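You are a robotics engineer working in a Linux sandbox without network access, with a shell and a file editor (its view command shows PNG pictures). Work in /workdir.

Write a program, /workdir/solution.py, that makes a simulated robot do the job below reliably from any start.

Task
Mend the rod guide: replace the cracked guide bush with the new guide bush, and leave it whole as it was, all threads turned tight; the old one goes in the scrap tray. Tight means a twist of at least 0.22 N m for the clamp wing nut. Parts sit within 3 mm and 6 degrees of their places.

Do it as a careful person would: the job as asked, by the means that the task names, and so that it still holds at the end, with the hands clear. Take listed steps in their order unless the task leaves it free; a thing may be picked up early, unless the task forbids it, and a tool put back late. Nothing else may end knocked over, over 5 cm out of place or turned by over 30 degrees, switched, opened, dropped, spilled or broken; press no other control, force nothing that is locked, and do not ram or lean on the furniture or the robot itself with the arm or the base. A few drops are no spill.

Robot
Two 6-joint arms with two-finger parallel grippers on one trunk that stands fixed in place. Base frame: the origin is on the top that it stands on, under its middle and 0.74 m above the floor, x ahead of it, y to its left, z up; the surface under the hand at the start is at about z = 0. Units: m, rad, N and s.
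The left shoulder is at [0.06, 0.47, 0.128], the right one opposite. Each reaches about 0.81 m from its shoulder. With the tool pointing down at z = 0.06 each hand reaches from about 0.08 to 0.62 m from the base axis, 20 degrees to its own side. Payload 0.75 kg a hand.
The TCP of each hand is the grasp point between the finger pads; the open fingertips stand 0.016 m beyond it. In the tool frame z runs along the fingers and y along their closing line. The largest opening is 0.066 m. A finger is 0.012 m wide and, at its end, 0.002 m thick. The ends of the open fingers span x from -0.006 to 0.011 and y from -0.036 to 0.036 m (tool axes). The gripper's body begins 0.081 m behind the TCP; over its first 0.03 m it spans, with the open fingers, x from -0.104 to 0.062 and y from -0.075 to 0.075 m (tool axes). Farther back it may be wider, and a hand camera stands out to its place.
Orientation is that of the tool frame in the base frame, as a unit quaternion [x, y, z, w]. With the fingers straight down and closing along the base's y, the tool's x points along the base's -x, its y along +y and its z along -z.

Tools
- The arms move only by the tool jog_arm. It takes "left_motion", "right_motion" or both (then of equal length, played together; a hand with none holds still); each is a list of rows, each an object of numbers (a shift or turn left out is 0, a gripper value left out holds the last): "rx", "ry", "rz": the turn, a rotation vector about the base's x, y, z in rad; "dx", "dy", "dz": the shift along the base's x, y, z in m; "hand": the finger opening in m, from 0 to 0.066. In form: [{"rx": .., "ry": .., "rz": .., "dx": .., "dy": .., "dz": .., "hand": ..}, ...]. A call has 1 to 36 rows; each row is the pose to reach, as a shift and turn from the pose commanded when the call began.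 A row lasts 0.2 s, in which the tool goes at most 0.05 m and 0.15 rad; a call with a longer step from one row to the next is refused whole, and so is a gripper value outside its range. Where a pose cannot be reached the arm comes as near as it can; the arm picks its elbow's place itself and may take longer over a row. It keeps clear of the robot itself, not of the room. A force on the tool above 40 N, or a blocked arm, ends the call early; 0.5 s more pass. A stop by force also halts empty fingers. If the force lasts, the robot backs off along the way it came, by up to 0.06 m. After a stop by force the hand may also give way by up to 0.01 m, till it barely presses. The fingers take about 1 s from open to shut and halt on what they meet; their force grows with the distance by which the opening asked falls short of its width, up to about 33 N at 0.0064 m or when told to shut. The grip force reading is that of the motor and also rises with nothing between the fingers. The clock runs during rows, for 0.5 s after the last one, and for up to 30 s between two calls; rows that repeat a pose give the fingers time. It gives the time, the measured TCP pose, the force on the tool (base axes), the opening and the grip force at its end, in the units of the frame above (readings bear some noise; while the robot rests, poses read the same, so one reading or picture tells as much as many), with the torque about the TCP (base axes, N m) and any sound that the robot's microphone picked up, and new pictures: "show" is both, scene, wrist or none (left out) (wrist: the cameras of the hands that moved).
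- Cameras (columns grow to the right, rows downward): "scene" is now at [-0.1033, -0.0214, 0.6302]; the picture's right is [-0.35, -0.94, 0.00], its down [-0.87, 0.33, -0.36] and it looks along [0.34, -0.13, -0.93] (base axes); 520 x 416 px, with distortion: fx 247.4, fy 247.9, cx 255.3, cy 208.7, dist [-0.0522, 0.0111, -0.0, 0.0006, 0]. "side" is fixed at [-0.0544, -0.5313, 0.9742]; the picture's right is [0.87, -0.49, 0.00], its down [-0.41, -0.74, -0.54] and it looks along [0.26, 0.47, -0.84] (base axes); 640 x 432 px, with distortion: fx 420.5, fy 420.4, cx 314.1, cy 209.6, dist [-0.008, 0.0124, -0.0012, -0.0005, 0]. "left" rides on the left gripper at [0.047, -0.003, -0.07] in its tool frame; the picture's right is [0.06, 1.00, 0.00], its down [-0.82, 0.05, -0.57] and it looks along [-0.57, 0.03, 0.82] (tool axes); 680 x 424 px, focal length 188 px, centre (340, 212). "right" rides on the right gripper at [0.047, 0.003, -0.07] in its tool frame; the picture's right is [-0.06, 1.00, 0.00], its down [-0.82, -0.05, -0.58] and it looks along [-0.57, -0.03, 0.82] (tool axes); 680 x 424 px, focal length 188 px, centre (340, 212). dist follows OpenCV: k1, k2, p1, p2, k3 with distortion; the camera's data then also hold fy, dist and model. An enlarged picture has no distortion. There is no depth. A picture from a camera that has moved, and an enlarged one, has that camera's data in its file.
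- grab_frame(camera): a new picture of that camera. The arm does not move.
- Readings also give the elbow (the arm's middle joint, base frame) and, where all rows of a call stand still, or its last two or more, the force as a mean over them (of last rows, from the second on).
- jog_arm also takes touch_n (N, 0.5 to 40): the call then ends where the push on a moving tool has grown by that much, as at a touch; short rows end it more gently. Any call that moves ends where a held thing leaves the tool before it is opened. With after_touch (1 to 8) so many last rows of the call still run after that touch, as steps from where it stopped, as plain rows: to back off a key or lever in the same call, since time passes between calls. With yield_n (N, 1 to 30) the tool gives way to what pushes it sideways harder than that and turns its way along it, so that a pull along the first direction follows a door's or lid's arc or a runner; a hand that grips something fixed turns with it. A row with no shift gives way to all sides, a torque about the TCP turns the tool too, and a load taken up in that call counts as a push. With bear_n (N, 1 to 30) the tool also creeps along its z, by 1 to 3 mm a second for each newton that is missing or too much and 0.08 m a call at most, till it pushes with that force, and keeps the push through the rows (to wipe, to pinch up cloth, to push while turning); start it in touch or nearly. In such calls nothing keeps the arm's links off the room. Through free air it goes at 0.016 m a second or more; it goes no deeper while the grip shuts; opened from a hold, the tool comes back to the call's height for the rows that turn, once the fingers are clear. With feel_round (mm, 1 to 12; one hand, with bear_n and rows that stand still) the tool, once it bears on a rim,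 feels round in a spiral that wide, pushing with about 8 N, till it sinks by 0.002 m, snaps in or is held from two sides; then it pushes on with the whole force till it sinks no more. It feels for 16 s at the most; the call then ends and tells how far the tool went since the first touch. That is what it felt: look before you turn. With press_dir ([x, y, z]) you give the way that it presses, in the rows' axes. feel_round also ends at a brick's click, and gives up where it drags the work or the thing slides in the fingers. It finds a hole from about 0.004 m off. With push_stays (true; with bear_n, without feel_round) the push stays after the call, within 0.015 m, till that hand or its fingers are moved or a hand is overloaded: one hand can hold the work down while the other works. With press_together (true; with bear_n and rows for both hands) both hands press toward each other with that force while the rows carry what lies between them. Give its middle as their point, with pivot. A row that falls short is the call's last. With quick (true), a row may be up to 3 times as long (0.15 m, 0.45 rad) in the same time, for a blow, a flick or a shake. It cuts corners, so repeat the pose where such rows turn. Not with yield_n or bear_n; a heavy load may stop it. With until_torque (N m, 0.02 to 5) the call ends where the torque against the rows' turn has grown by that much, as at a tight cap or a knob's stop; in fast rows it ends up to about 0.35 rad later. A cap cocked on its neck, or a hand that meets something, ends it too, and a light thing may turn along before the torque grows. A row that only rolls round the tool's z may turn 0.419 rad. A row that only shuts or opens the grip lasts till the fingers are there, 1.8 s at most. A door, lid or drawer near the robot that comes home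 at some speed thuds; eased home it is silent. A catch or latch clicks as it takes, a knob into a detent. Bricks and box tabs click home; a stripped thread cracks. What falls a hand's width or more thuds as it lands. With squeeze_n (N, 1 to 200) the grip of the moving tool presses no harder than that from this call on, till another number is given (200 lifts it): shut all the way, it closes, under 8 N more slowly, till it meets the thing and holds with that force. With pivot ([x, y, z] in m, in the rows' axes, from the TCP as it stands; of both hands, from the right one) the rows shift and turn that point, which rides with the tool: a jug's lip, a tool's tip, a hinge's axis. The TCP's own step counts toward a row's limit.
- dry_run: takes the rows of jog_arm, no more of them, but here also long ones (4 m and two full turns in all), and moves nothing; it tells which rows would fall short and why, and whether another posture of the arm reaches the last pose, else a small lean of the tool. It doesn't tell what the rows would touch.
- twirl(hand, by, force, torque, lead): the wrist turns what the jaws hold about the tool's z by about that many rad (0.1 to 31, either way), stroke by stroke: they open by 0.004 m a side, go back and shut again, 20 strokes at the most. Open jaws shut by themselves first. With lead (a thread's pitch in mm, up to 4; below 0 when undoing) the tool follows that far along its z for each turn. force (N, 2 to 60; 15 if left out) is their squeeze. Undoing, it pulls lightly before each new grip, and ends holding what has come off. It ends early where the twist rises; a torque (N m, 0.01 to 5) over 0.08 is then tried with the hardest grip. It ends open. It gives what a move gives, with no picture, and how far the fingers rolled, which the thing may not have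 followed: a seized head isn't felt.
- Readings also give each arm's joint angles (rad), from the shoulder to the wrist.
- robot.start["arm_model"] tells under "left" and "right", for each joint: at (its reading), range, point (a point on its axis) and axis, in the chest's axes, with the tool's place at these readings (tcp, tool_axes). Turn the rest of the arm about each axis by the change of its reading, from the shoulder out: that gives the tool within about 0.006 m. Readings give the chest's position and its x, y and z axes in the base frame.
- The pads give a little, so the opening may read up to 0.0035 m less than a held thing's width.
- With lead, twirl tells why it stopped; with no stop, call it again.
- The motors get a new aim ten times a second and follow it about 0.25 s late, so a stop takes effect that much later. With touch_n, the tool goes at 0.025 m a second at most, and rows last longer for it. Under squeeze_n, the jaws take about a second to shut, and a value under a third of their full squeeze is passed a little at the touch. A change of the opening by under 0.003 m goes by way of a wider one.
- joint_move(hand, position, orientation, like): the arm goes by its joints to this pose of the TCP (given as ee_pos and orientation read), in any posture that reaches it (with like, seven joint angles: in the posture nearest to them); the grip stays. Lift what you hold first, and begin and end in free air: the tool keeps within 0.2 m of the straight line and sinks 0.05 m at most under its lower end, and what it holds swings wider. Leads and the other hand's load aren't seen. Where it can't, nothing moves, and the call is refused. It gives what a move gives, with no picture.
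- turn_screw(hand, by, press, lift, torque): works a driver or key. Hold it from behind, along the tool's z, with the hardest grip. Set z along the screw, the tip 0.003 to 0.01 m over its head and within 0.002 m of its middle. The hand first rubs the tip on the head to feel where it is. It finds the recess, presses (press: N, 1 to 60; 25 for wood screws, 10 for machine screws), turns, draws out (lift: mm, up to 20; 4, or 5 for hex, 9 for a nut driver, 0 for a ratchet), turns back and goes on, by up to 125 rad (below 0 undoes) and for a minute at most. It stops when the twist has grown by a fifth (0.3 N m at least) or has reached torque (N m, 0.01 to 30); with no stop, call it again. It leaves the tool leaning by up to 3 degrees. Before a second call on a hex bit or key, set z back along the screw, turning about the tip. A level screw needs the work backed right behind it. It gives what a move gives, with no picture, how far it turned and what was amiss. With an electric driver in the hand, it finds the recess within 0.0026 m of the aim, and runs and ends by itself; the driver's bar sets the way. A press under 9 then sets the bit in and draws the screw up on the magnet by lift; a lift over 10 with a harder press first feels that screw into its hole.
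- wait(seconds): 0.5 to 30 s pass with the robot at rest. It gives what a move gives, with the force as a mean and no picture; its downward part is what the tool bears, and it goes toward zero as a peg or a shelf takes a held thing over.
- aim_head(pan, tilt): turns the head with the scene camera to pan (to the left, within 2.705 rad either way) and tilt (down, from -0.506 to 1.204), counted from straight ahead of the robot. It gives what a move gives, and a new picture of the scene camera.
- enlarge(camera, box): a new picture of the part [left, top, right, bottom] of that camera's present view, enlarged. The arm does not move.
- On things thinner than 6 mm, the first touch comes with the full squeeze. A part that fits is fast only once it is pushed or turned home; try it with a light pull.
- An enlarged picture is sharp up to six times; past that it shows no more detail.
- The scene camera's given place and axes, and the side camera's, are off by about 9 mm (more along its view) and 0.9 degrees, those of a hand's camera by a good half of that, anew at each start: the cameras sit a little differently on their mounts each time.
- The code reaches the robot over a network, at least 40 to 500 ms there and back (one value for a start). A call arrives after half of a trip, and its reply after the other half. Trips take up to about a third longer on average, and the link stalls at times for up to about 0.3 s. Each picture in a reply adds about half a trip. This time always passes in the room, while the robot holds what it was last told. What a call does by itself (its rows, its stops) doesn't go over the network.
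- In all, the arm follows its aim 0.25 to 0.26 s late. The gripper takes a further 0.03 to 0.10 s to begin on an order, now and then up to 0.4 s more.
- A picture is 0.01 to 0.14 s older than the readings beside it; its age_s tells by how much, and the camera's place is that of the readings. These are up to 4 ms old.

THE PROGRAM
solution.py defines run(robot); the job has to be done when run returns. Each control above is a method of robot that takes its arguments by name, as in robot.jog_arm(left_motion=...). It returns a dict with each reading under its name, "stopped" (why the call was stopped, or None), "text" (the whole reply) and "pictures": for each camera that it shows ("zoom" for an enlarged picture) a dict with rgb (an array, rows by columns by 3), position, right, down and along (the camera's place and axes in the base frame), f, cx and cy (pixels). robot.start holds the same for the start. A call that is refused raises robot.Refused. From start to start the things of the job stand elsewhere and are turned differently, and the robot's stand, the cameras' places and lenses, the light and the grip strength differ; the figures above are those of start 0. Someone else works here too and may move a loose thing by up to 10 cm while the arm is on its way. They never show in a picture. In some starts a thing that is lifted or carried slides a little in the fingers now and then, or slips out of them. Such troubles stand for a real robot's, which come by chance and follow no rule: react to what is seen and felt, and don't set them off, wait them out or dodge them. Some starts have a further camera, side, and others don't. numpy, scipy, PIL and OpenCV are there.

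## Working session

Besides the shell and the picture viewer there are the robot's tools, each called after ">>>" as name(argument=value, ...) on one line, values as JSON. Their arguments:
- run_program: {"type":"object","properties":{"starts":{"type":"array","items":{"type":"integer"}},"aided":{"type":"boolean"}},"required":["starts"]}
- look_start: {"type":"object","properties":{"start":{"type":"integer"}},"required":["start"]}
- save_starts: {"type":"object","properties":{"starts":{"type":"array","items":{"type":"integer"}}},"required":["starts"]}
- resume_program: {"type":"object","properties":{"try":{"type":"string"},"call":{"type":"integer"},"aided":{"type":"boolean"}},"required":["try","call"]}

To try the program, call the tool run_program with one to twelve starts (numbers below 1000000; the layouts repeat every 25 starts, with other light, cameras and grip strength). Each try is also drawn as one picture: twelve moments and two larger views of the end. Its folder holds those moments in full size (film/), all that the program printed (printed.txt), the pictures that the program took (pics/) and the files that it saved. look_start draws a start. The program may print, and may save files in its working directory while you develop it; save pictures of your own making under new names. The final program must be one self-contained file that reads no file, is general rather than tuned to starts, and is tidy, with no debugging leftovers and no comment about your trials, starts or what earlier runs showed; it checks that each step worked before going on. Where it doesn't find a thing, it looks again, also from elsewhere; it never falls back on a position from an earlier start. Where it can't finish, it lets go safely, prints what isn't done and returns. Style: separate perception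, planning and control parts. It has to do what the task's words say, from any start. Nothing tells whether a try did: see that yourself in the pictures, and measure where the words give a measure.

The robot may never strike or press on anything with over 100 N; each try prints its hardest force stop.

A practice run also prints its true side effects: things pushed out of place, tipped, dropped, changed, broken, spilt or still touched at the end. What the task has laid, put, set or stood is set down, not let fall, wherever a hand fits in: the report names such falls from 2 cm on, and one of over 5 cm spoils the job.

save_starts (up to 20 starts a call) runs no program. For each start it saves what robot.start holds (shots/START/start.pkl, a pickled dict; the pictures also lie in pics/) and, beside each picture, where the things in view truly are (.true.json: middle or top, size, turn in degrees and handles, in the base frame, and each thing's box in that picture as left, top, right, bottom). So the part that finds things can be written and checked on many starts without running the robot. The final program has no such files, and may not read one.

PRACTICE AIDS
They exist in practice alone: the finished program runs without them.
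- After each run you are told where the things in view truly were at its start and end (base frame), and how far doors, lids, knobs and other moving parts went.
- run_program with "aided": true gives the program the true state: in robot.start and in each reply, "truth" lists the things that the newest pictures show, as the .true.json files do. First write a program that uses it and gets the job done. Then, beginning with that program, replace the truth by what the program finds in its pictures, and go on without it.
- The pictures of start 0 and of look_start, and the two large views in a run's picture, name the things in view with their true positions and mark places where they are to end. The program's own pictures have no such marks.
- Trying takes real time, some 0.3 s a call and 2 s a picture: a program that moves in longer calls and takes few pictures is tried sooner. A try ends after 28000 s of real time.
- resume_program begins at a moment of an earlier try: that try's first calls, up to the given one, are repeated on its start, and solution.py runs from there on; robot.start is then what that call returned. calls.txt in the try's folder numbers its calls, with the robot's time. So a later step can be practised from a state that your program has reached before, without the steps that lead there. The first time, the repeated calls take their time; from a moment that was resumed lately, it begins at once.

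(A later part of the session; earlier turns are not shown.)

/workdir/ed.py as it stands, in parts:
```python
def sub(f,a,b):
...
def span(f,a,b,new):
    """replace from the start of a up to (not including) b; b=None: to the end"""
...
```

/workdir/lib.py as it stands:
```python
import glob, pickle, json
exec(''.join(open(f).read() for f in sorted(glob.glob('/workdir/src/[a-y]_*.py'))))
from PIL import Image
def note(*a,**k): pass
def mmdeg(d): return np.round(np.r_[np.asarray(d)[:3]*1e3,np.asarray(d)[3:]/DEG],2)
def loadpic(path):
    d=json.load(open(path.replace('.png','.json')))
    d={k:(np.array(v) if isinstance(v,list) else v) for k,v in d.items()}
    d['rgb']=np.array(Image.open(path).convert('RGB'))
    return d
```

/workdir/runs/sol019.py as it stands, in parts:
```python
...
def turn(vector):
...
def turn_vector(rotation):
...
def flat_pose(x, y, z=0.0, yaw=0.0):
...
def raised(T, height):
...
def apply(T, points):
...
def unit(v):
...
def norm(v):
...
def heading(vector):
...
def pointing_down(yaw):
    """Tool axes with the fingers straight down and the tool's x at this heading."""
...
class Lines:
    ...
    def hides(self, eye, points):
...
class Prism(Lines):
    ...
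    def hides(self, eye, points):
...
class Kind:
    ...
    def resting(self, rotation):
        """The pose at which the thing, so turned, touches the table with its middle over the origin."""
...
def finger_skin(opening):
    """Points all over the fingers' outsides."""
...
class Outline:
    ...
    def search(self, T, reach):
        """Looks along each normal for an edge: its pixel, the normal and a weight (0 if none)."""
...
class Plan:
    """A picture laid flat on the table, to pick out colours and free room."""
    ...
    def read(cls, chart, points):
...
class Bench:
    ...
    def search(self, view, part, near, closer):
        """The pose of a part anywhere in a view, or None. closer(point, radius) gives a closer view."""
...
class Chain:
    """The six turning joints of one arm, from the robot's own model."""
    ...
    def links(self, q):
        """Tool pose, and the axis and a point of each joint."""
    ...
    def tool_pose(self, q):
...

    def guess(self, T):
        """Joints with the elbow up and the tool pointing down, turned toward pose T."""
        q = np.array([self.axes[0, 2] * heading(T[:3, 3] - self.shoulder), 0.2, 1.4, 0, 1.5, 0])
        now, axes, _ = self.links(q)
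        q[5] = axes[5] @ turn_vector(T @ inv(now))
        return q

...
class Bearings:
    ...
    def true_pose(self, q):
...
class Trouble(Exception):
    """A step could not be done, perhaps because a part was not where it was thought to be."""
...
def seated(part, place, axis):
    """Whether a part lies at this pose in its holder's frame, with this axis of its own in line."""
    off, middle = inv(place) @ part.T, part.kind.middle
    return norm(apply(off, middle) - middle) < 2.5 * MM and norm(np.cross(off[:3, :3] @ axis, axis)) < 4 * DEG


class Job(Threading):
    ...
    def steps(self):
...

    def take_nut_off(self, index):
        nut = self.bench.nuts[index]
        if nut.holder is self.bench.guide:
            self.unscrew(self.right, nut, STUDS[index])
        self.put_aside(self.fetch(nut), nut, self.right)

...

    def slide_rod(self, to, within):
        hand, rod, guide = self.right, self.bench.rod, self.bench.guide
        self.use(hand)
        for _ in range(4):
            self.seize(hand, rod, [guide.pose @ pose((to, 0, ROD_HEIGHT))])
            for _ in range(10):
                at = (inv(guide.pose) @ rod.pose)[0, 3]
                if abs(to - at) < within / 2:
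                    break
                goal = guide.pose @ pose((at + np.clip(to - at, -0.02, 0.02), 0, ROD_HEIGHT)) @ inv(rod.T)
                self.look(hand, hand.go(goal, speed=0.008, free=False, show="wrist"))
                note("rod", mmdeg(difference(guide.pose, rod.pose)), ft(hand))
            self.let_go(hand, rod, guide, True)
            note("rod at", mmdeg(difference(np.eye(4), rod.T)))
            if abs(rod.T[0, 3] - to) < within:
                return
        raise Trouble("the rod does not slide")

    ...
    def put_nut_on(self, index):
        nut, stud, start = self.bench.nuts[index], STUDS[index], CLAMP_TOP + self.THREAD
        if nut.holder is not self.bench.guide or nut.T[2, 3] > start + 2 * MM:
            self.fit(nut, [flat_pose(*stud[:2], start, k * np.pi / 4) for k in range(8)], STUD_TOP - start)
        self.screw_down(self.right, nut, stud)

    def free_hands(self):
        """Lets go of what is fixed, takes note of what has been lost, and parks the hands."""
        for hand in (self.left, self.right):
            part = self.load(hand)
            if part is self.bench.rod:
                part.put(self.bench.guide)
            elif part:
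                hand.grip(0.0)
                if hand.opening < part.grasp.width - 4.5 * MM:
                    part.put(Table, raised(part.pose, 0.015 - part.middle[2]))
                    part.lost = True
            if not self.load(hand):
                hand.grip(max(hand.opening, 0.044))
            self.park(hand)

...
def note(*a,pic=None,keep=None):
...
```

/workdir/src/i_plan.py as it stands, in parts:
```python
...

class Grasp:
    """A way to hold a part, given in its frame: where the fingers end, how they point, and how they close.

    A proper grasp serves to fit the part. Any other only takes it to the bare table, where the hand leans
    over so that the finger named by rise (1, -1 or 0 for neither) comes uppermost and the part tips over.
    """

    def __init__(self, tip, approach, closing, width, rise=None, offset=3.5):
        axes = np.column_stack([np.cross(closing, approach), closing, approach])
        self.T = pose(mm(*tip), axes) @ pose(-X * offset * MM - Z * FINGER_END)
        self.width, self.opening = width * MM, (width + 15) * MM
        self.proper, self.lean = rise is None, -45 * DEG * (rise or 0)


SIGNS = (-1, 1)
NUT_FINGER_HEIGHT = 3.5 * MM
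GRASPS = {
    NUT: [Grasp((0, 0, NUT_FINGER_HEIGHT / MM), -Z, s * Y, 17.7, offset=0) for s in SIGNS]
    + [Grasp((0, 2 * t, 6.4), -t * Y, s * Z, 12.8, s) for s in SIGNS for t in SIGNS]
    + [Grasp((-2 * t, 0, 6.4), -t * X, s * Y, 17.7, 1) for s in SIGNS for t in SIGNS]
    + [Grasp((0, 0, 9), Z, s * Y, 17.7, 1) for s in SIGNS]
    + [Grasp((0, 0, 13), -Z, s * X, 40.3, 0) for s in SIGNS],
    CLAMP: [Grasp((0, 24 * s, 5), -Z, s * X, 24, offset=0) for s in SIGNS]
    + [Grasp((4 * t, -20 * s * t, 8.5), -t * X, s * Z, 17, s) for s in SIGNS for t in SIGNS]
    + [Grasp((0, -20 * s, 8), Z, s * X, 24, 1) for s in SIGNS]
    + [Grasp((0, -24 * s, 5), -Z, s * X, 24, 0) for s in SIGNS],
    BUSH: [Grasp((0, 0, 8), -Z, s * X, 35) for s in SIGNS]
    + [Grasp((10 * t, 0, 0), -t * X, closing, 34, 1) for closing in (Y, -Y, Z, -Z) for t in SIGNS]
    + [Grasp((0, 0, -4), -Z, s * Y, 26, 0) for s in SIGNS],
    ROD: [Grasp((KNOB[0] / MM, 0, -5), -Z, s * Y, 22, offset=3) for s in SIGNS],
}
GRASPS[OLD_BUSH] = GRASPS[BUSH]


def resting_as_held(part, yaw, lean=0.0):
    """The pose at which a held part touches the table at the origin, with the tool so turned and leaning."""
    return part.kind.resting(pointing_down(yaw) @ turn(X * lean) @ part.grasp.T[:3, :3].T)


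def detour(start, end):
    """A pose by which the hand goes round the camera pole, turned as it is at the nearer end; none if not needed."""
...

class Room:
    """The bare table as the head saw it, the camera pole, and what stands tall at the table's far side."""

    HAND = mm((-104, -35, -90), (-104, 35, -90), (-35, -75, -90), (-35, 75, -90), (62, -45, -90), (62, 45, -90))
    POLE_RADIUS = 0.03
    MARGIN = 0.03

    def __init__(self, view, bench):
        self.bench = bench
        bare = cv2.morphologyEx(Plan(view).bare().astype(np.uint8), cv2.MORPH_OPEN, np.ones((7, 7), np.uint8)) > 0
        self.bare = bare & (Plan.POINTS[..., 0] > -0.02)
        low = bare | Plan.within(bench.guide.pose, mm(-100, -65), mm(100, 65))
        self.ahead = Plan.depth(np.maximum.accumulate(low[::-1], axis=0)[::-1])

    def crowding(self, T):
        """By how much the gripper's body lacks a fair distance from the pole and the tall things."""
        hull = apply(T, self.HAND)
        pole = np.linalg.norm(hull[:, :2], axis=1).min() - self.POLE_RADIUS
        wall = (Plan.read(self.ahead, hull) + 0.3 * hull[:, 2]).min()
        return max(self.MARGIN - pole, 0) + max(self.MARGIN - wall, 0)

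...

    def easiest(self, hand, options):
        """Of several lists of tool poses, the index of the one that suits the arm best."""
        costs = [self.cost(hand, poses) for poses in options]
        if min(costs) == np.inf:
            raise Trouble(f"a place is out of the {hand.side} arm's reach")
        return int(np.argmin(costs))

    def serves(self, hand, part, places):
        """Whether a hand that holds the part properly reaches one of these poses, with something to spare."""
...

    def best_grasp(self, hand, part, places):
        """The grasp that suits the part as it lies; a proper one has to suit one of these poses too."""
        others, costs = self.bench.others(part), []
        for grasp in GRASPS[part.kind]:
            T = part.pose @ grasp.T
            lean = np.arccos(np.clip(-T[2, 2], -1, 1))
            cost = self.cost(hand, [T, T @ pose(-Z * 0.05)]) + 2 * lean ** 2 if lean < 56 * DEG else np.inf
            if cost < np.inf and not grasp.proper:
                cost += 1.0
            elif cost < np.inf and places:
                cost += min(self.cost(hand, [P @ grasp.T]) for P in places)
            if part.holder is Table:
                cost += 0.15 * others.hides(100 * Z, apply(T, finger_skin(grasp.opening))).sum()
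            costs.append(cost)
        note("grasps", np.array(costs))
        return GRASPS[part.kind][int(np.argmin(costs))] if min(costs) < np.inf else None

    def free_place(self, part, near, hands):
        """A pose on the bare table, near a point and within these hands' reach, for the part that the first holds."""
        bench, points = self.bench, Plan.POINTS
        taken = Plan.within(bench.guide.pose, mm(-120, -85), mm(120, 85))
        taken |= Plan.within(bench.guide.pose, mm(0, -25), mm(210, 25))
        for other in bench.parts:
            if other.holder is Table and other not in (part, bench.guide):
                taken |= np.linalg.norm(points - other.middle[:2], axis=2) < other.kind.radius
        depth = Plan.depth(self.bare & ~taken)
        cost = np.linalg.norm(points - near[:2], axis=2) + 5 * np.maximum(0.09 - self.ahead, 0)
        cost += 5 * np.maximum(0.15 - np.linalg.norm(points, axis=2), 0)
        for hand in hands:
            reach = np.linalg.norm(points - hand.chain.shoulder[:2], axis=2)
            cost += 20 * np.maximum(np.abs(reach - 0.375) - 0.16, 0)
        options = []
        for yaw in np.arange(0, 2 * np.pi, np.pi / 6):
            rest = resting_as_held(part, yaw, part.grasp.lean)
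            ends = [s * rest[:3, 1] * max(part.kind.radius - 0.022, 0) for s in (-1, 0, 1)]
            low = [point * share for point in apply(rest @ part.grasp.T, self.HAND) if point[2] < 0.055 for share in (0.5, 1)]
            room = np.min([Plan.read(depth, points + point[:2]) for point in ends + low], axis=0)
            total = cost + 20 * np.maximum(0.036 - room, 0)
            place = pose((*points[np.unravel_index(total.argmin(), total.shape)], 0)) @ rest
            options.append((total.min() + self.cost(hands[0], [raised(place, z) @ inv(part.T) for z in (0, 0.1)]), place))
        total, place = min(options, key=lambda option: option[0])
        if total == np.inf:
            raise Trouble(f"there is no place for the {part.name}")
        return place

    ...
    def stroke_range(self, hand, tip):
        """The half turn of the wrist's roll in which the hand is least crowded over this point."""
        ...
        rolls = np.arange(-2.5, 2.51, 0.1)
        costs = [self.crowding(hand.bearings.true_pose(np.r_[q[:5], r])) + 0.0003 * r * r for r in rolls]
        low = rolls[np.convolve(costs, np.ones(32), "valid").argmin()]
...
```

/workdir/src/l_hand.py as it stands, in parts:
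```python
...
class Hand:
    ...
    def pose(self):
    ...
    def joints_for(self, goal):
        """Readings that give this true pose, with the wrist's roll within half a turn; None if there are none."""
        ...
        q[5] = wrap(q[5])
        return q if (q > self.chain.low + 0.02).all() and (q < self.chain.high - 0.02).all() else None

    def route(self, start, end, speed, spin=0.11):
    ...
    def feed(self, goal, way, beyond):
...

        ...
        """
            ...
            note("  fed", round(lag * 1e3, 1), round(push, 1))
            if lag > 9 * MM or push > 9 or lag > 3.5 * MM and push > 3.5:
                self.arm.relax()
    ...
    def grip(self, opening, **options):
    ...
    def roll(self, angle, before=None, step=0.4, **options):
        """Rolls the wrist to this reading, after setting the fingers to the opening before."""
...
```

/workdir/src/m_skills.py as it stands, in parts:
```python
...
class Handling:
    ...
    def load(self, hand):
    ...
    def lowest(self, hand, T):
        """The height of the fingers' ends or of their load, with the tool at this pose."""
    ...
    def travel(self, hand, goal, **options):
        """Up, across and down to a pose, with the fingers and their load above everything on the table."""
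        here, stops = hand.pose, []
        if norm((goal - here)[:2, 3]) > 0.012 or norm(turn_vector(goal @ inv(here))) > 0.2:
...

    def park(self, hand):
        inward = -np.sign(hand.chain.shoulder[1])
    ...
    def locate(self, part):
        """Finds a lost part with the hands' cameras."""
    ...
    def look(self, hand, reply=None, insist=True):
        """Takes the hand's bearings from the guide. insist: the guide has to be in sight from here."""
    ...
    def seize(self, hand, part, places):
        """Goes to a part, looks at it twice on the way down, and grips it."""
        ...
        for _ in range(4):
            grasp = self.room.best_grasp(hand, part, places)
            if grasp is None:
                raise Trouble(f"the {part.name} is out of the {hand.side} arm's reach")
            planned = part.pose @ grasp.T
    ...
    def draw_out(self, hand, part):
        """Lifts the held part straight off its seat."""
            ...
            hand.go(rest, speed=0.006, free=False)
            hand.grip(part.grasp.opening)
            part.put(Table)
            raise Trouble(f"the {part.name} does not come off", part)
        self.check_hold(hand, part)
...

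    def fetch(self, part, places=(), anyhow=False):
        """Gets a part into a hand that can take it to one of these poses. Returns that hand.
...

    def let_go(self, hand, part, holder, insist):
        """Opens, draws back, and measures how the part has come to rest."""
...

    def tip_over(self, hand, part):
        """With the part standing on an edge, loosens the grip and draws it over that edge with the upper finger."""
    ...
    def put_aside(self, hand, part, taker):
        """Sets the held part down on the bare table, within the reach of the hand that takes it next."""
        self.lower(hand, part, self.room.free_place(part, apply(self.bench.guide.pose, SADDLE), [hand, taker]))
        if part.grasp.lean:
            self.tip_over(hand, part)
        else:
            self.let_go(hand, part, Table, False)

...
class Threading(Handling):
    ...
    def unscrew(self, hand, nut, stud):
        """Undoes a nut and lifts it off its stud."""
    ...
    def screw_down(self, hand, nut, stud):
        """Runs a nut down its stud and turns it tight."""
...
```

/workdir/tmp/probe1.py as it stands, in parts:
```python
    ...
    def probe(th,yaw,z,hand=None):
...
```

```bash
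cd /workdir && cat > tmp/pr3.py <<'E'
import pickle,re,numpy as np
from scipy.optimize import least_squares
from lib import *
np.set_printoptions(linewidth=200,suppress=True,precision=1)
out=pickle.load(open('runs/021_start0/probe.pkl','rb')); D=[]
for th,yaw,z,hand,t in out:
    m=re.search(r"\(row (\d): (.*?); short by ([\d.]+) m and ([\d.]+)",t)
    if m and m[1]=='4' and 'body' in m[2]:
        d=float(m[3]); D.append((pose((d*np.cos(th*DEG),d*np.sin(th*DEG),z),pointing_down(yaw*DEG)),th,(th+180-yaw+180)%360-180,z))
def outline(c,n=6):
    c=np.array(c,float); c=np.vstack([c,(c*(1,-1,1))[::-1]]); return np.vstack([np.linspace(a,b,n,endpoint=False) for a,b in zip(c,np.roll(c,-1,0))])*MM
def gap(p,T):
    h0,k,r,rf,hf,x1,y1,x2,y2,x3,y3,x4,y4,zc=p
    P=apply(T,outline([(x1,y1,zc),(x2,y2,zc),(x3,y3,zc),(x4,y4,zc)]))*1e3
    a=np.array([0,0,h0]); u=unit([-k,0,100]); t=np.maximum((P-a)@u,0)
    pole=np.linalg.norm(P-a-t[:,None]*u,axis=1).min()-r
    foot=np.linalg.norm(np.c_[P[:,:2],np.maximum(P[:,2]-hf,0)],axis=1).min()-rf
    return min(pole,foot)
p0=np.array([60,40,30,45,80,-100,25,-35,60,-10,70,55,45,-90.])
res=least_squares(lambda p:np.r_[[gap(p,d[0]) for d in D],0.05*(p-p0)],p0,loss='soft_l1',f_scale=3)
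print(res.x)
for d in D: print((d[1],d[2],d[3],round(gap(res.x,d[0]))),end='')
E
PYTHONPATH=.:$PYTHONPATH python3 tmp/pr3.py
```

```text
[  84.2   26.2   10.    95.4   31.6 -112.7  -47.2  -39.2   76.5    2.5   94.    66.3   69.3 -106.2]
(-60, 120, 0.02, 1)(-60, 15, 0.02, 0)(-60, 0, 0.02, 1)(-60, -15, 0.02, 0)(-60, -30, 0.02, 0)(-60, -45, 0.02, -1)(-60, -60, 0.02, 0)(-60, -75, 0.02, 1)(-60, -90, 0.02, 0)(-60, -105, 0.02, 1)(-60, -120, 0.02, 2)(-60, -135, 0.02, 1)(-60, -150, 0.02, -1)(-60, -165, 0.02, -1)(-60, -180, 0.02, 0)(-60, 165, 0.02, 0)(-60, 150, 0.02, 1)(-60, 135, 0.02, 1)(-60, 120, 0.14, -1)(-60, 15, 0.14, 7)(-60, 0, 0.14, 7)(-60, -15, 0.14, 1)(-60, -30, 0.14, 7)(-60, -45, 0.14, 1)(-60, -60, 0.14, 1)(-60, -75, 0.14, 0)(-60, -90, 0.14, -5)(-60, -105, 0.14, -3)(-60, -120, 0.14, 0)(-60, -135, 0.14, -4)(-60, -150, 0.14, 0)(-60, -165, 0.14, -2)(-60, -180, 0.14, 7)(-60, 165, 0.14, 2)(-60, 150, 0.14, -2)(-60, 135, 0.14, 4)(0, -180, 0.02, -1)(0, 90, 0.02, 0)(0, 75, 0.02, 1)(0, 60, 0.02, 0)(0, 45, 0.02, -1)(0, 30, 0.02, 0)(0, 15, 0.02, 0)(0, 0, 0.02, 0)(0, -15, 0.02, 0)(0, -30, 0.02, 0)(0, -45, 0.02, -1)(0, -60, 0.02, 0)(0, -75, 0.02, 1)(0, -90, 0.02, 0)(0, -105, 0.02, 1)(0, -120, 0.02, 1)(0, -135, 0.02, 0)(0, -150, 0.02, -1)(0, -165, 0.02, -4)(-130, 50, 0.08, -4)(-130, -130, 0.08, -3)(-130, 170, 0.08, 16)(-130, 110, 0.08, 0)(-100, 80, 0.08, -4)(-100, -40, 0.08, 0)(-100, -100, 0.08, -3)(-100, -160, 0.08, 0)(-100, 140, 0.08, 0)(20, -160, 0.08, -7)(20, 80, 0.08, 3)(20, 20, 0.08, 1)(20, -40, 0.08, 1)(20, -100, 0.08, 7)(-60, -180, 0, -20)(-60, -90, 0, -18)(-60, -180, 0.05, 4)(-60, -90, 0.05, 2)(-60, -180, 0.08, 0)(-60, -90, 0.08, 2)(-60, -180, 0.11, -5)(-60, -90, 0.11, -1)(-60, -180, 0.2, -3)(-60, -90, 0.2, -3)(-60, -180, 0.25, 0)(-60, -90, 0.02, 0)(-60, -60, 0.02, 0)
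```

```bash
cd /workdir && cat >> tmp/pr3.py <<'E'
print()
def gap(p,T):
    x0,k,r,x1,y1,x2,y2,x3,y3,x4,y4=p
    P=apply(T,outline([(x1,y1,-90),(x2,y2,-90),(x3,y3,-90),(x4,y4,-90)],4))*1e3
    return np.hypot(P[:,0]-x0+k/100*P[:,2],P[:,1]).min()-r
p0=np.array([20,30,30,-95,-25,-20,60,0,75,50,50.])
res=least_squares(lambda p:np.r_[[gap(p,d[0]) for d in D],0.1*(p-p0)],p0,loss='soft_l1',f_scale=3)
print(res.x)
for d in D: print((d[1],d[2],d[3],round(gap(res.x,d[0]))),end='')
def gap(p,T):
    x0,k,r,kr,x1,y1,x2,y2,x3,y3,x4,y4=p
    P=apply(T,outline([(x1,y1,-90),(x2,y2,-90),(x3,y3,-90),(x4,y4,-90)],4))*1e3
    return (np.hypot(P[:,0]-x0+k/100*P[:,2],P[:,1])-r-kr/100*np.maximum(160-P[:,2],0)).min()
p0=np.array([20,30,20,20,-95,-25,-20,60,0,75,50,50.])
res=least_squares(lambda p:np.r_[[gap(p,d[0]) for d in D],0.1*(p-p0)],p0,loss='soft_l1',f_scale=3)
print('\n',res.x)
for d in D: print(round(gap(res.x,d[0])),end=' ')
E
PYTHONPATH=.:$PYTHONPATH python3 tmp/pr3.py | tail -n +3
```

```text
[  37.5   40.6   12.1 -115.3  -41.1  -44.2   91.8    4.3   99.3   83.1   70.9]
(-60, 120, 0.02, 3)(-60, 15, 0.02, -5)(-60, 0, 0.02, -2)(-60, -15, 0.02, 5)(-60, -30, 0.02, -5)(-60, -45, 0.02, -2)(-60, -60, 0.02, 0)(-60, -75, 0.02, 4)(-60, -90, 0.02, -3)(-60, -105, 0.02, 0)(-60, -120, 0.02, -3)(-60, -135, 0.02, 1)(-60, -150, 0.02, 2)(-60, -165, 0.02, 1)(-60, -180, 0.02, -1)(-60, 165, 0.02, 0)(-60, 150, 0.02, 7)(-60, 135, 0.02, 0)(-60, 120, 0.14, 6)(-60, 15, 0.14, 4)(-60, 0, 0.14, 15)(-60, -15, 0.14, -3)(-60, -30, 0.14, -1)(-60, -45, 0.14, 3)(-60, -60, 0.14, -4)(-60, -75, 0.14, 0)(-60, -90, 0.14, -3)(-60, -105, 0.14, 2)(-60, -120, 0.14, 0)(-60, -135, 0.14, -7)(-60, -150, 0.14, -2)(-60, -165, 0.14, 1)(-60, -180, 0.14, 2)(-60, 165, 0.14, 7)(-60, 150, 0.14, 3)(-60, 135, 0.14, -8)(0, -180, 0.02, -4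)(0, 90, 0.02, -2)(0, 75, 0.02, 8)(0, 60, 0.02, 5)(0, 45, 0.02, -3)(0, 30, 0.02, -1)(0, 15, 0.02, 1)(0, 0, 0.02, -8)(0, -15, 0.02, 1)(0, -30, 0.02, -1)(0, -45, 0.02, -2)(0, -60, 0.02, 5)(0, -75, 0.02, 8)(0, -90, 0.02, -2)(0, -105, 0.02, 3)(0, -120, 0.02, 0)(0, -135, 0.02, 0)(0, -150, 0.02, 6)(0, -165, 0.02, -2)(-130, 50, 0.08, -1)(-130, -130, 0.08, -1)(-130, 170, 0.08, 9)(-130, 110, 0.08, 2)(-100, 80, 0.08, -7)(-100, -40, 0.08, 1)(-100, -100, 0.08, -2)(-100, -160, 0.08, 5)(-100, 140, 0.08, 0)(20, -160, 0.08, -2)(20, 80, 0.08, 0)(20, 20, 0.08, 5)(20, -40, 0.08, 1)(20, -100, 0.08, 0)(-60, -180, 0, -2)(-60, -90, 0, 2)(-60, -180, 0.05, 0)(-60, -90, 0.05, 0)(-60, -180, 0.08, -3)(-60, -90, 0.08, -4)(-60, -180, 0.11, -8)(-60, -90, 0.11, 2)(-60, -180, 0.2, 0)(-60, -90, 0.2, -6)(-60, -180, 0.25, 3)(-60, -90, 0.02, -3)(-60, -60, 0.02, 0)
 [  35.5   39.    10.4    5.6 -115.1  -41.2  -41.6   91.7   23.1   99.6   74.8   57.6]
4 -6 4 4 -5 -5 1 -1 -2 1 -2 1 1 -1 -2 -1 5 1 8 -1 9 0 8 5 -5 -6 1 -4 2 -4 2 1 3 8 4 -5 -5 0 1 7 1 0 -2 -1 -2 0 -3 7 1 0 2 2 0 5 -3 0 -1 11 2 -5 -6 -3 5 2 0 -4 2 -7 1 -4 2 1 -5 -2 -7 -5 -2 -1 1 6 -2 1 
```

```bash
cd /workdir && cat > tmp/pr4.py <<'E'
exec(open('tmp/pr3.py').read().split('def gap')[0])
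for name,c,x0,k in (('a',[(-104,25,-90),(-25,75,-90),(10,78,-90),(62,50,-90)],35,.4),('b',[(-104,30,-90),(-25,75,-90),(62,60,-90)],35,.4),('c',[(-100,28,-90),(-25,75,-90),(15,78,-90),(60,50,-90)],36,.4),('d',[(-100,25,-90),(-20,80,-90),(60,58,-90)],36,.4)):
    H=outline(c,3); g=np.array([np.hypot(P[:,0]-x0*MM+k*P[:,2],P[:,1]).min() for P in (apply(d[0],H) for d in D)])*1e3
    print(name,len(H),np.percentile(g,[0,10,50,90,100]))
S=pickle.load(open('shots/0/start.pkl','rb')); ch=Chain(S,'right'); print(ch.low,ch.high)
for e in (0.035,.1,.2,.3,.4,.5,.6,.7,.8,1): 
    T,_,P=ch.links(np.array([0,.5,e,0,1,0])); print(e,round(norm(P[4]-P[1])*1e3,1),round(norm(T[:3,3]-P[4])*1e3),end=' | ')
print()
for k in range(12):
    tr=[t for f in glob.glob(f'shots/{k}/pics/*.true.json') for t in (lambda j:j if isinstance(j,list) else j['things'])(json.load(open(f)))]
    g=[t for t in tr if t['name']=='rod guide'][0]; G=flat_pose(*g['centre'][:2],0,g['yaw']*DEG); nb=[t for t in tr if 'new guide' in t['name']][0]
    pts=[apply(G,s)[:2] for s in STUDS]+[np.array(nb['centre'][:2])]
    print(k,[(round(norm(p-(.06,-.47))*1e3),round(norm(p-(.06,.47))*1e3),round(norm(p)*1e3)) for p in pts])
E
PYTHONPATH=.:$PYTHONPATH python3 tmp/pr4.py
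```

```text
a 24 [ 2.6 11.6 24.5 35.4 41.3]
b 18 [ 2.8  9.9 23.2 39.7 48.1]
c 24 [ 0.8 10.6 25.3 34.7 39.4]
d 18 [ 1.2 11.  25.1 36.8 45.8]
[-3.1 -1.8  0.  -3.1 -1.8 -3.1] [3.1 1.2 3.1 3.1 2.2 3.1]
0.035 603.9 200 | 0.1 605.2 200 | 0.2 605.9 200 | 0.3 605.1 200 | 0.4 602.8 200 | 0.5 598.9 200 | 0.6 593.6 200 | 0.7 586.8 200 | 0.8 578.5 200 | 1 557.6 200 | 
0 [(452, 502, 143), (515, 471, 211), (641, 354, 264)]
1 [(454, 490, 104), (495, 476, 182), (661, 323, 263)]
2 [(495, 495, 215), (467, 569, 283), (611, 345, 137)]
3 [(511, 472, 205), (521, 522, 285), (635, 366, 266)]
4 [(455, 499, 142), (510, 480, 216), (669, 281, 230)]
5 [(468, 552, 262), (512, 585, 344), (578, 424, 244)]
6 [(510, 461, 184), (491, 526, 255), (623, 391, 273)]
7 [(496, 497, 219), (531, 527, 303), (451, 506, 153)]
8 [(443, 532, 194), (513, 505, 256), (620, 382, 262)]
9 [(535, 443, 200), (499, 518, 255), (696, 312, 307)]
10 [(472, 495, 174), (506, 514, 257), (600, 354, 126)]
11 [(383, 575, 181), (426, 579, 248), (556, 482, 283)]
```

```bash
cd /workdir && cat > tmp/pr4.py <<'E'
exec(open('tmp/pr3.py').read().split('def gap')[0])
def gap(p,T):
    c=np.c_[p[2:].reshape(-1,2),[-90]*(len(p)//2-1)]; P=apply(T,np.vstack([c,c*(1,-1,1)])*MM)*1e3
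    return np.hypot(P[:,0]-p[0]+p[1]/100*P[:,2],P[:,1]).min()-40
p0=np.array([36,40,-88,15,-50,15,-20,60,10,68,45,45,45,15.])
res=least_squares(lambda p:np.r_[[gap(p,d[0]) for d in D],0.1*(p-p0)],p0,loss='soft_l1',f_scale=3)
print(res.x); p=np.round(res.x); print(np.round([gap(p,d[0]) for d in D]))
E
PYTHONPATH=.:$PYTHONPATH python3 tmp/pr4.py
```

```text
[ 47.3  42.  -83.8   5.5 -45.5   3.6 -16.4  63.9 -10.7  59.6  22.9  60.3  42.5   8. ]
[  3.   0.   5.   1.   3.   5.   0.   2.   3.  -0.   7.   9.  -3. -12.  -3.   6.   9.   9.  -1. -11.  -3.   2.   7.   5.  -3.  -1.  -4.   2.   1.  -7.  -9.  -8.  -1.   5.   5.   5.  -8.  -0.   4.
   2.   7.   4.  -4.  -2.  -4.   2.   3.   2.   4.  -0.  -2.   4.   7.  -2.  -7. -13.  -5.  15. -12.  -8.  -1.  -0.   0.  17.   0.  -3.  -6.  -6.  -4.  -2.   5.  -1.  -0.  -2.  -4.  -3.  -4.  -2.
   5.   4.   3.   0.]
```

```bash
cd /workdir && cat > tmp/fed.py <<'E'
import glob,numpy as np,re
up=[];down=[]
for f in sorted(glob.glob('runs/01[6-9]_*/log.txt')):
    prev=None; steps=[]
    for l in open(f):
        w=l.split()
        if len(w)<2: continue
        if w[1]=='fed': steps.append((float(w[2]),float(w[3])))
        elif w[1]=='feed':
            (up if prev in('seize','turn','UP') else down).append((f[5:17],w[0],prev,steps,float(w[2]),float(w[3]))); steps=[]; prev='UP' if prev in('turn','UP') else None
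        elif w[1] not in('go','arm'): prev=w[1]
U=np.array([s for u in up for s in u[3]]); print(len(up),len(U),np.percentile(U,[0,5,50,95,99,100],axis=0).T)
for u in up:
    if any(a>3.5 or b>6 for a,b in u[3]): print(u)
print('down: stopped early')
for u in down:
    if u[4]>3: print(u)
E
python3 tmp/fed.py | cut -c1-200
```

```text
209 628 [[-3.    -1.5    0.9    3.2    5.246  5.8  ]
 [-5.1   -0.9    1.1    3.1    6.192 11.9  ]]
('016_start26/', '155', 'seize', [(1.0, 0.7), (2.7, 1.8), (1.6, 0.4), (1.5, 0.4), (2.3, 0.9), (2.8, 4.5), (1.2, 0.0), (3.8, 0.2)], 3.8, -0.0)
('016_start26/', '188', 'seize', [(0.7, 0.7), (-0.7, 1.4), (0.4, 0.9), (4.4, 0.7)], 4.4, -0.0)
('016_start30/', '251', 'seize', [(3.6, 2.9), (3.8, 3.1)], 3.8, -0.0)
('017_start10/', '52', 'turn', [(5.8, 9.3)], 11.3, 5.5)
('017_start10/', '57', 'turn', [(5.3, 10.0)], 10.8, 5.5)
('017_start10/', '111', 'turn', [(5.4, 11.9)], 10.9, 5.5)
('019_start51/', '138', 'seize', [(4.0, 0.9), (5.0, 0.0)], 5.0, -0.0)
('019_start53/', '55', 'turn', [(5.1, 8.6)], 10.6, 5.5)
('019_start54/', '276', 'seize', [(3.2, 5.1), (4.1, 2.0), (2.6, 0.2), (3.7, 6.3)], 28.9, 25.2)
('019_start54/', '361', 'seize', [(1.8, 1.2), (2.1, 1.0), (1.8, 1.9), (3.2, 2.6), (2.3, 2.3), (2.6, 1.2), (1.7, 1.2), (2.4, 2.8), (4.0, 0.2)], 4.0, -0.0)
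('019_start56/', '180', 'seize', [(1.2, -0.8), (3.8, 3.5), (5.3, 1.1), (4.2, -0.7), (3.8, -0.5), (3.2, 4.1), (3.2, 2.7), (5.0, 2.0)], 5.0, -0.0)
('019_start58/', '52', 'turn', [(5.3, 7.0)], 10.8, 5.5)
('019_start59/', '570', 'seize', [(5.5, 8.2)], 26.8, 21.3)
('019_start59/', '668', 'seize', [(5.3, 5.9)], 26.6, 21.3)
down: stopped early
('016_start25/', '239', 'held', [(0.2, -1.6), (2.7, 7.6), (6.7, 18.4)], 4.0, -2.7)
('016_start26/', '262', 'held', [(0.3, -1.4), (3.5, 1.7), (7.3, 6.5)], 32.4, 25.1)
('017_start25/', '288', 'trim', [(0.6, -0.7), (1.5, -0.1), (6.5, 7.0)], 6.0, -0.5)
('019_start54/', '301', 'measure', [(0.3, -1.6), (0.9, -0.4), (0.5, -1.8), (0.5, -3.0), (2.7, -0.2), (3.7, -0.5), (8.5, 10.4)], 8.5, -0.0)
('019_start54/', '338', 'measure', [(2.3, 3.0), (4.4, 4.4)], 34.2, 29.8)
('019_start56/', '334', 'trim', [(0.5, -1.5), (1.9, -2.2), (2.4, -1.1), (3.2, -0.7), (5.5, -0.5), (9.4, 3.4)], 18.5, 9.2)
('019_start56/', '347', 'trim', [(1.7, -2.9), (3.3, -1.5), (0.0, -2.0), (0.9, 0.9), (5.3, 4.1)], 20.2, 14.9)
('019_start56/', '357', 'held', [(0.5, -0.6), (3.0, 0.9), (0.5, -3.6), (4.3, -2.2), (8.6, 9.2)], 19.3, 10.7)
('019_start56/', '514', 'measure', [(1.7, -2.3), (0.2, -0.3), (-0.5, -2.1), (-1.3, -2.8), (1.0, 0.2), (2.0, 0.1), (4.6, 4.1)], 4.6, -0.0)
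('019_start59/', '765', 'measure', [(0.4, 2.3), (0.8, -1.9), (-0.0, 0.6), (-0.4, -1.2), (0.5, -1.5), (2.9, -0.4), (7.6, 3.7)], 7.6, -0.0)
```

```bash
cd /workdir && cat > tmp/e5.py <<'E'
from ed import *
# ---- reach
sub('g','''    def guess(self, T):''','''    def spare(self, q):
        """How much farther the wrist could go from the shoulder."""
        shoulder, elbow, wrist = self.links(q)[2][[1, 2, 4]]
        return norm(elbow - shoulder) + norm(wrist - elbow) - norm(wrist - shoulder)

    def guess(self, T):''')
sub('l','''        return q if (q > self.chain.low + 0.02).all() and (q < self.chain.high - 0.02).all() else None
''','''        within = (q > self.chain.low + 0.02).all() and (q < self.chain.high - 0.02).all()
        return q if within and self.chain.spare(q) > 4 * MM else None

    def drawn_in(self, T):
        """The nearest pose on the level way from T to the shoulder that the arm reaches with ease."""
        inward = unit((self.chain.shoulder - T[:3, 3]) * (1, 1, 0))
        for nearer in (pose(inward * shift) @ T for shift in np.arange(0, 0.2, 0.01)):
            q = self.joints_for(nearer)
            if q is not None and self.chain.spare(q) > 0.012:
                return nearer
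        return T
''')
sub('l','''            if lag > 9 * MM or push > 9 or lag > 3.5 * MM and push > 3.5:''','''            if lag / MM + 0.5 * push > 7.3:''')
# ---- grasps
span('i','class Grasp:','class Room:','''class Grasp:
    """A way to hold a part, given in its frame: where the fingers end, how they point, and how they close.

    A proper grasp serves to fit the part. Any other only takes it to the bare table, where the hand leans
    so that the part's direction up comes as near to upright as the gripper's body allows. With rise (1 or
    -1) the hand leans sideways instead, that finger uppermost, and the part is tipped over.
    """

    def __init__(self, tip, approach, closing, width, proper=False, up=Z, rise=0, offset=3.5):
        axes = np.column_stack([np.cross(closing, approach), closing, approach])
        self.T = pose(mm(*tip), axes) @ pose(-X * offset * MM - Z * FINGER_END)
        self.width, self.opening, self.proper, self.rise = width * MM, (width + 15) * MM, proper, rise
        wanted = heading((-up @ approach, up @ axes[:, 0]))
        lean = np.clip(wanted, -45 * DEG, 33 * DEG)
        self.lean = -45 * DEG * rise * X if rise else lean * Y
        self.left_askew = 100 * DEG if rise else abs(wanted - lean)


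def swung(centre, beyond, approach, closing, degrees, width, **options):
    """A grasp that is swung about its closing line, which runs through centre; the fingers end beyond that."""
    approach = turn(closing * degrees * DEG) @ approach
    return Grasp(np.add(centre, beyond * approach), approach, closing, width, **options)


SIGNS = (-1, 1)
NUT_FINGER_HEIGHT = 3.5 * MM
GRASPS = {
    NUT: [Grasp((0, 0, NUT_FINGER_HEIGHT / MM), -Z, s * Y, 17.7, True, offset=0) for s in SIGNS]
    + [swung((0, 0, 19), 5, -Z, s * X, angle, 40.3) for s in SIGNS for angle in range(0, 360, 15)],
    CLAMP: [Grasp((0, 24 * s, 5), -Z, s * X, 24, True, offset=0) for s in SIGNS]
    + [swung((0, -24 * s, 10), 5, -Z, s * X, angle, 24) for s in SIGNS for angle in (-25, 0, 25)]
    + [Grasp((4 * t, -20 * s * t, 8.5), -t * X, s * Z, 17, rise=s) for s in SIGNS for t in SIGNS]
    + [Grasp((0, -20 * s, 8), Z, s * X, 24, rise=1) for s in SIGNS],
    BUSH: [Grasp((0, 0, 8), -Z, s * X, 35, True) for s in SIGNS]
    + [swung((0, 0, 0), 0, -Z, s * X, angle, 35) for s in SIGNS for angle in (-40, -20, 20)]
    + [swung((0, 0, 0), 4, -Z, s * Y, angle, 26) for s in SIGNS for angle in (-25, 0, 25)]
    + [swung((14 * t, 0, 0), 5, -t * X, closing, angle, 34, up=np.cross(closing, X) * t * np.sign(angle))
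       for closing in (Y, -Y, Z, -Z) for t in SIGNS for angle in (-45, 33)],
    ROD: [Grasp((KNOB[0] / MM, 0, -5), -Z, s * Y, 22, True, offset=3) for s in SIGNS],
}
GRASPS[OLD_BUSH] = GRASPS[BUSH]


def resting_as_held(part, yaw):
    """The pose at which a held part is set down at the origin, with the tool so turned."""
    return part.kind.resting(pointing_down(yaw) @ turn(part.grasp.lean) @ part.grasp.T[:3, :3].T)


def detours(start, end):
    """Lists of poses by which the hand may get from start to end: first none, then ever wider round the pole."""
    way = (end - start)[:3, 3]
    closest = start[:3, 3] + way * np.clip(-(start[:2, 3] @ way[:2]) / (way[:2] @ way[:2] + 1e-9), 0, 1)
    yield []
    for size in (0.03, 0.06, 0.1):
        aside = pose((unit(closest * (1, 1, 0)) + 0.7 * Z) * size)
        yield from ([aside @ start], [aside @ end], [aside @ start, aside @ end])


''')
span('i','    HAND = mm(','    def __init__(self, view, bench):','''    HAND = np.array([mm(x, s * y, -90) for s in SIGNS for x, y in (
        (-104, 8), (-98, 28), (-70, 35), (-45, 55), (-22, 75), (8, 76), (36, 68), (60, 48), (62, 16))])
    POLE_RADIUS = 0.033
    MARGIN = 0.03

''')
span('i','    def crowding(self, T):','    def easiest(','''    def crowding(self, hand, q):
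        """A measure of how near the gripper comes to the pole, which leans back, and to the tall things."""
        hull = apply(hand.chain.tool_pose(q), np.vstack([self.HAND, finger_skin(0.04)]))
        pole = np.hypot(hull[:, 0] + np.maximum(0.4 * hull[:, 2] - 0.035, 0), hull[:, 1]).min() - self.POLE_RADIUS
        hull = apply(hand.bearings.true_pose(q), self.HAND)
        gaps = np.array([pole, (Plan.read(self.ahead, hull) + 0.3 * hull[:, 2]).min()])
        return 10 * np.maximum(self.MARGIN - gaps, 0).sum() + 100 * max(0.005 - pole, 0)

    def cost(self, hand, poses):
        joints = [hand.joints_for(T) for T in poses]
        if any(q is None or abs(q[5]) > 2.75 for q in joints):
            return np.inf
        return sum(self.crowding(hand, q) + 15 * max(0.03 - hand.chain.spare(q), 0) + 0.01 * q[5] ** 2 for q in joints)

    def way(self, hand, first, last):
        """The poses of both lists, with a detour between them where the straight way would be crowded."""
        here, ways = hand.pose, []
        for between in detours(([here] + first)[-1], last[0]):
            stops = first + [hand.drawn_in(T) for T in between] + last
            try:
                path = [hand.arm.joints] + hand.path(stops, 0.02)
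            except Trouble:
                continue
            costs = [self.crowding(hand, q) for q in path]
            ways.append((max(costs), stops))
            if max(costs) < max(costs[0], costs[-1], 0.12) + 0.03:
                return stops
        return min(ways, key=lambda way: way[0], default=(0, first + last))[1]

''')
span('i','    def best_grasp(','    def free_place(','''    def best_grasp(self, hand, part, places):
        """The grasp that suits the part as it lies, and its cost; a proper one has to suit one of these poses too."""
        others, costs = self.bench.others(part), []
        for grasp in GRASPS[part.kind]:
            T = part.pose @ grasp.T
            lean, hull = np.arccos(np.clip(-T[2, 2], -1, 1)), apply(T, self.HAND)
            possible = lean < 56 * DEG and hull[:, 2].min() > 0.025 and (abs(T[2, 1]) < 0.35 or grasp.rise or grasp.proper)
            cost = self.cost(hand, [T, T @ pose(-Z * 0.04)]) if possible else np.inf
            if cost < np.inf and grasp.proper:
                cost += 2 * lean ** 2 + min((self.cost(hand, [P @ grasp.T]) for P in places), default=0)
            elif cost < np.inf:
                cost += 1 + 0.5 * lean ** 2 + 1.5 * grasp.left_askew
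            if cost < np.inf and part.holder is Table:
                skin = np.vstack([apply(T, finger_skin(grasp.opening)), hull - Z * 0.02])
                cost += 0.15 * others.hides(100 * Z, skin).sum()
            costs.append(cost)
        note("grasps", hand.side, int(np.argmin(costs)), np.sort(costs)[:3])
        return GRASPS[part.kind][int(np.argmin(costs))], min(costs)

''')
sub('i','rest = resting_as_held(part, yaw, part.grasp.lean)','rest = resting_as_held(part, yaw)')
sub('i','''        costs = [self.crowding(hand.bearings.true_pose(np.r_[q[:5], r])) + 0.0003 * r * r for r in rolls]''','''        costs = [self.crowding(hand, np.r_[q[:5], r]) + 0.003 * r * r for r in rolls]''')
# ---- travel, hands
span('m','        here, stops = hand.pose, []','    def park(','''        here, first, last = hand.pose, [], [goal]
        if norm((goal - here)[:2, 3]) > 0.012 or norm(turn_vector(goal @ inv(here))) > 0.2:
            start, end = (hand.drawn_in(raised(T, max(self.CLEAR - self.lowest(hand, T), 0))) for T in (here, goal))
            first, last = [start] * (norm(start - here) > 3 * MM), [end] * (norm(end - goal) > 3 * MM) + last
            if self.room:
                return hand.go(*self.room.way(hand, first, last), **options)
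        return hand.go(*first, *last, **options)

''')
sub('m','''            grasp = self.room.best_grasp(hand, part, places)
            if grasp is None:
''','''            grasp, cost = self.room.best_grasp(hand, part, places)
            if cost == np.inf:
''')
span('m','    def fetch(self','    def let_go(','''    def able_hands(self, part, places):
        """The hands that can bring a part to one of these poses, or take it from there."""
        hands = [hand for hand in (self.right, self.left) if not places or self.room.serves(hand, part, places)]
        if not hands:
            raise Trouble(f"the place of the {part.name} is out of reach")
        return hands

    def fetch(self, part, places=(), anyhow=False):
        """Gets a part into a hand that can take it to one of these poses. Returns that hand.

        On the way it may have to be found again, handed on by way of the table, or, unless it may be held
        anyhow, turned up.
        """
        hands = self.able_hands(part, places)

        def effort(hand):
            return self.room.best_grasp(hand, part, ())[1] + 0.3 * (hand not in hands) + 0.25 * (hand is self.left)
        for _ in range(8):
            if part.lost:
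                self.locate(part)
            held = part.holder in (self.right, self.left)
            hand = part.holder if held else min((self.right, self.left), key=effort)
            self.use(hand)
            if not held:
                self.seize(hand, part, places if hand in hands and not anyhow else ())
                self.draw_out(hand, part)
            if hand in hands and (anyhow or part.grasp.proper):
                return hand
            self.put_aside(hand, part, hands[0])
        raise Trouble(f"the {part.name} does not come to lie so that it can be taken")

''')
sub('m','''        if part.grasp.lean:
            self.tip_over(hand, part)
        else:
''','''        if part.grasp.rise:
            self.tip_over(hand, part)
        elif part.grasp.left_askew > 3 * DEG:
            self.let_topple(hand, part)
        else:
''')
sub('m','''    def tip_over(self, hand, part):''','''    def let_topple(self, hand, part):
        """Opens and draws back from a part that stands on an edge, so that it settles as it will."""
        hand.grip(part.grasp.opening)
        part.put(Table)
        part.lost = True
        hand.go(hand.pose @ pose(-Z * self.HOVER), speed=0.012)

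    def tip_over(self, hand, part):''')
sub('m','''        hand.grip(part.grasp.opening)
        part.put(holder)
        self.look(hand, hand.go(raised(hand.pose, self.HOVER), speed=0.012, show="wrist"), insist)''','''        hand.grip(part.grasp.opening)
        part.put(holder)
        self.look(hand, hand.go(hand.pose @ pose(-Z * self.HOVER), speed=0.012, show="wrist"), insist)''')
# ---- job
sub('n','''    return norm(apply(off, middle) - middle) < 2.5 * MM and norm(np.cross(off[:3, :3] @ axis, axis)) < 4 * DEG''',
'''    shift, askew = apply(off, middle) - middle, norm(np.cross(off[:3, :3] @ axis, axis))
    return norm(shift[:2]) < 2.8 * MM and abs(shift[2]) < 4.5 * MM and askew < 5 * DEG''')
span('n','    def take_nut_off(','    def slide_rod(','''    def hand_for(self, part, places):
        return self.able_hands(part, [self.bench.guide.pose @ place for place in places])[0]

    def nut_places(self, index):
        """The poses at which a nut's thread begins."""
        return [flat_pose(*STUDS[index][:2], CLAMP_TOP + self.THREAD, k * np.pi / 4) for k in range(8)]

    def take_nut_off(self, index):
        nut = self.bench.nuts[index]
        hand = self.hand_for(nut, self.nut_places(index))
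        if nut.holder is self.bench.guide:
            self.unscrew(hand, nut, STUDS[index])
        self.put_aside(self.fetch(nut), nut, hand)

    def take_clamp_off(self):
        clamp = self.bench.clamp
        self.put_aside(self.fetch(clamp), clamp, self.hand_for(clamp, [pose(SADDLE)]))

''')
span('n','        nut, stud, start = self.bench.nuts[index]','    def free_hands(','''        nut, places, start = self.bench.nuts[index], self.nut_places(index), CLAMP_TOP + self.THREAD
        if nut.holder is not self.bench.guide or nut.T[2, 3] > start + 2 * MM:
            self.fit(nut, places, STUD_TOP - start)
        self.screw_down(self.hand_for(nut, places), nut, STUDS[index])

''')
E
python3 tmp/e5.py 2>&1 | tail -3 || true; PYTHONPATH=.:$PYTHONPATH python3 tmp/e5.py; python3 build.py && python3 chk.py
```

```text
unknown names []
unknown attrs ['Refused']
unused []
long lines [(374, 125), (665, 122), (1122, 123), (1152, 126), (1156, 122), (1814, 123), (2020, 122)]
2042 linesTraceback (most recent call last):
  File "/workdir/tmp/e5.py", line 9, in <module>
    sub('l','''        return q if (q > self.chain.low + 0.02).all() and (q < self.chain.high - 0.02).all() else None
    ~~~^^^^^^^^^^^^^^^^^^^^^^^^^^^^^^^^^^^^^^^^^^^^^^^^^^^^^^^^^^^^^^^^^^^^^^^^^^^^^^^^^^^^^^^^^^^^^^^^^^^^^^^^^^^^^^
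    ''','''        within = (q > self.chain.low + 0.02).all() and (q < self.chain.high - 0.02).all()
    ^^^^^^^^^^^^^^^^^^^^^^^^^^^^^^^^^^^^^^^^^^^^^^^^^^^^^^^^^^^^^^^^^^^^^^^^^^^^^^^^^^^^^^^^^^^^^^^^
    ...<9 lines>...
            return T
            ^^^^^^^^
    ''')
    ^^^^
  File "/workdir/ed.py", line 3, in sub
    s=open(f).read(); assert s.count(a)==1,(f,a[:80],s.count(a)); open(f,'w').write(s.replace(a,b))
                             ^^^^^^^^^^^^^
AssertionError: ('/workdir/src/l_hand.py', '        return q if (q > self.chain.low + 0.02).all() and (q < self.chain.high -', 0)
```

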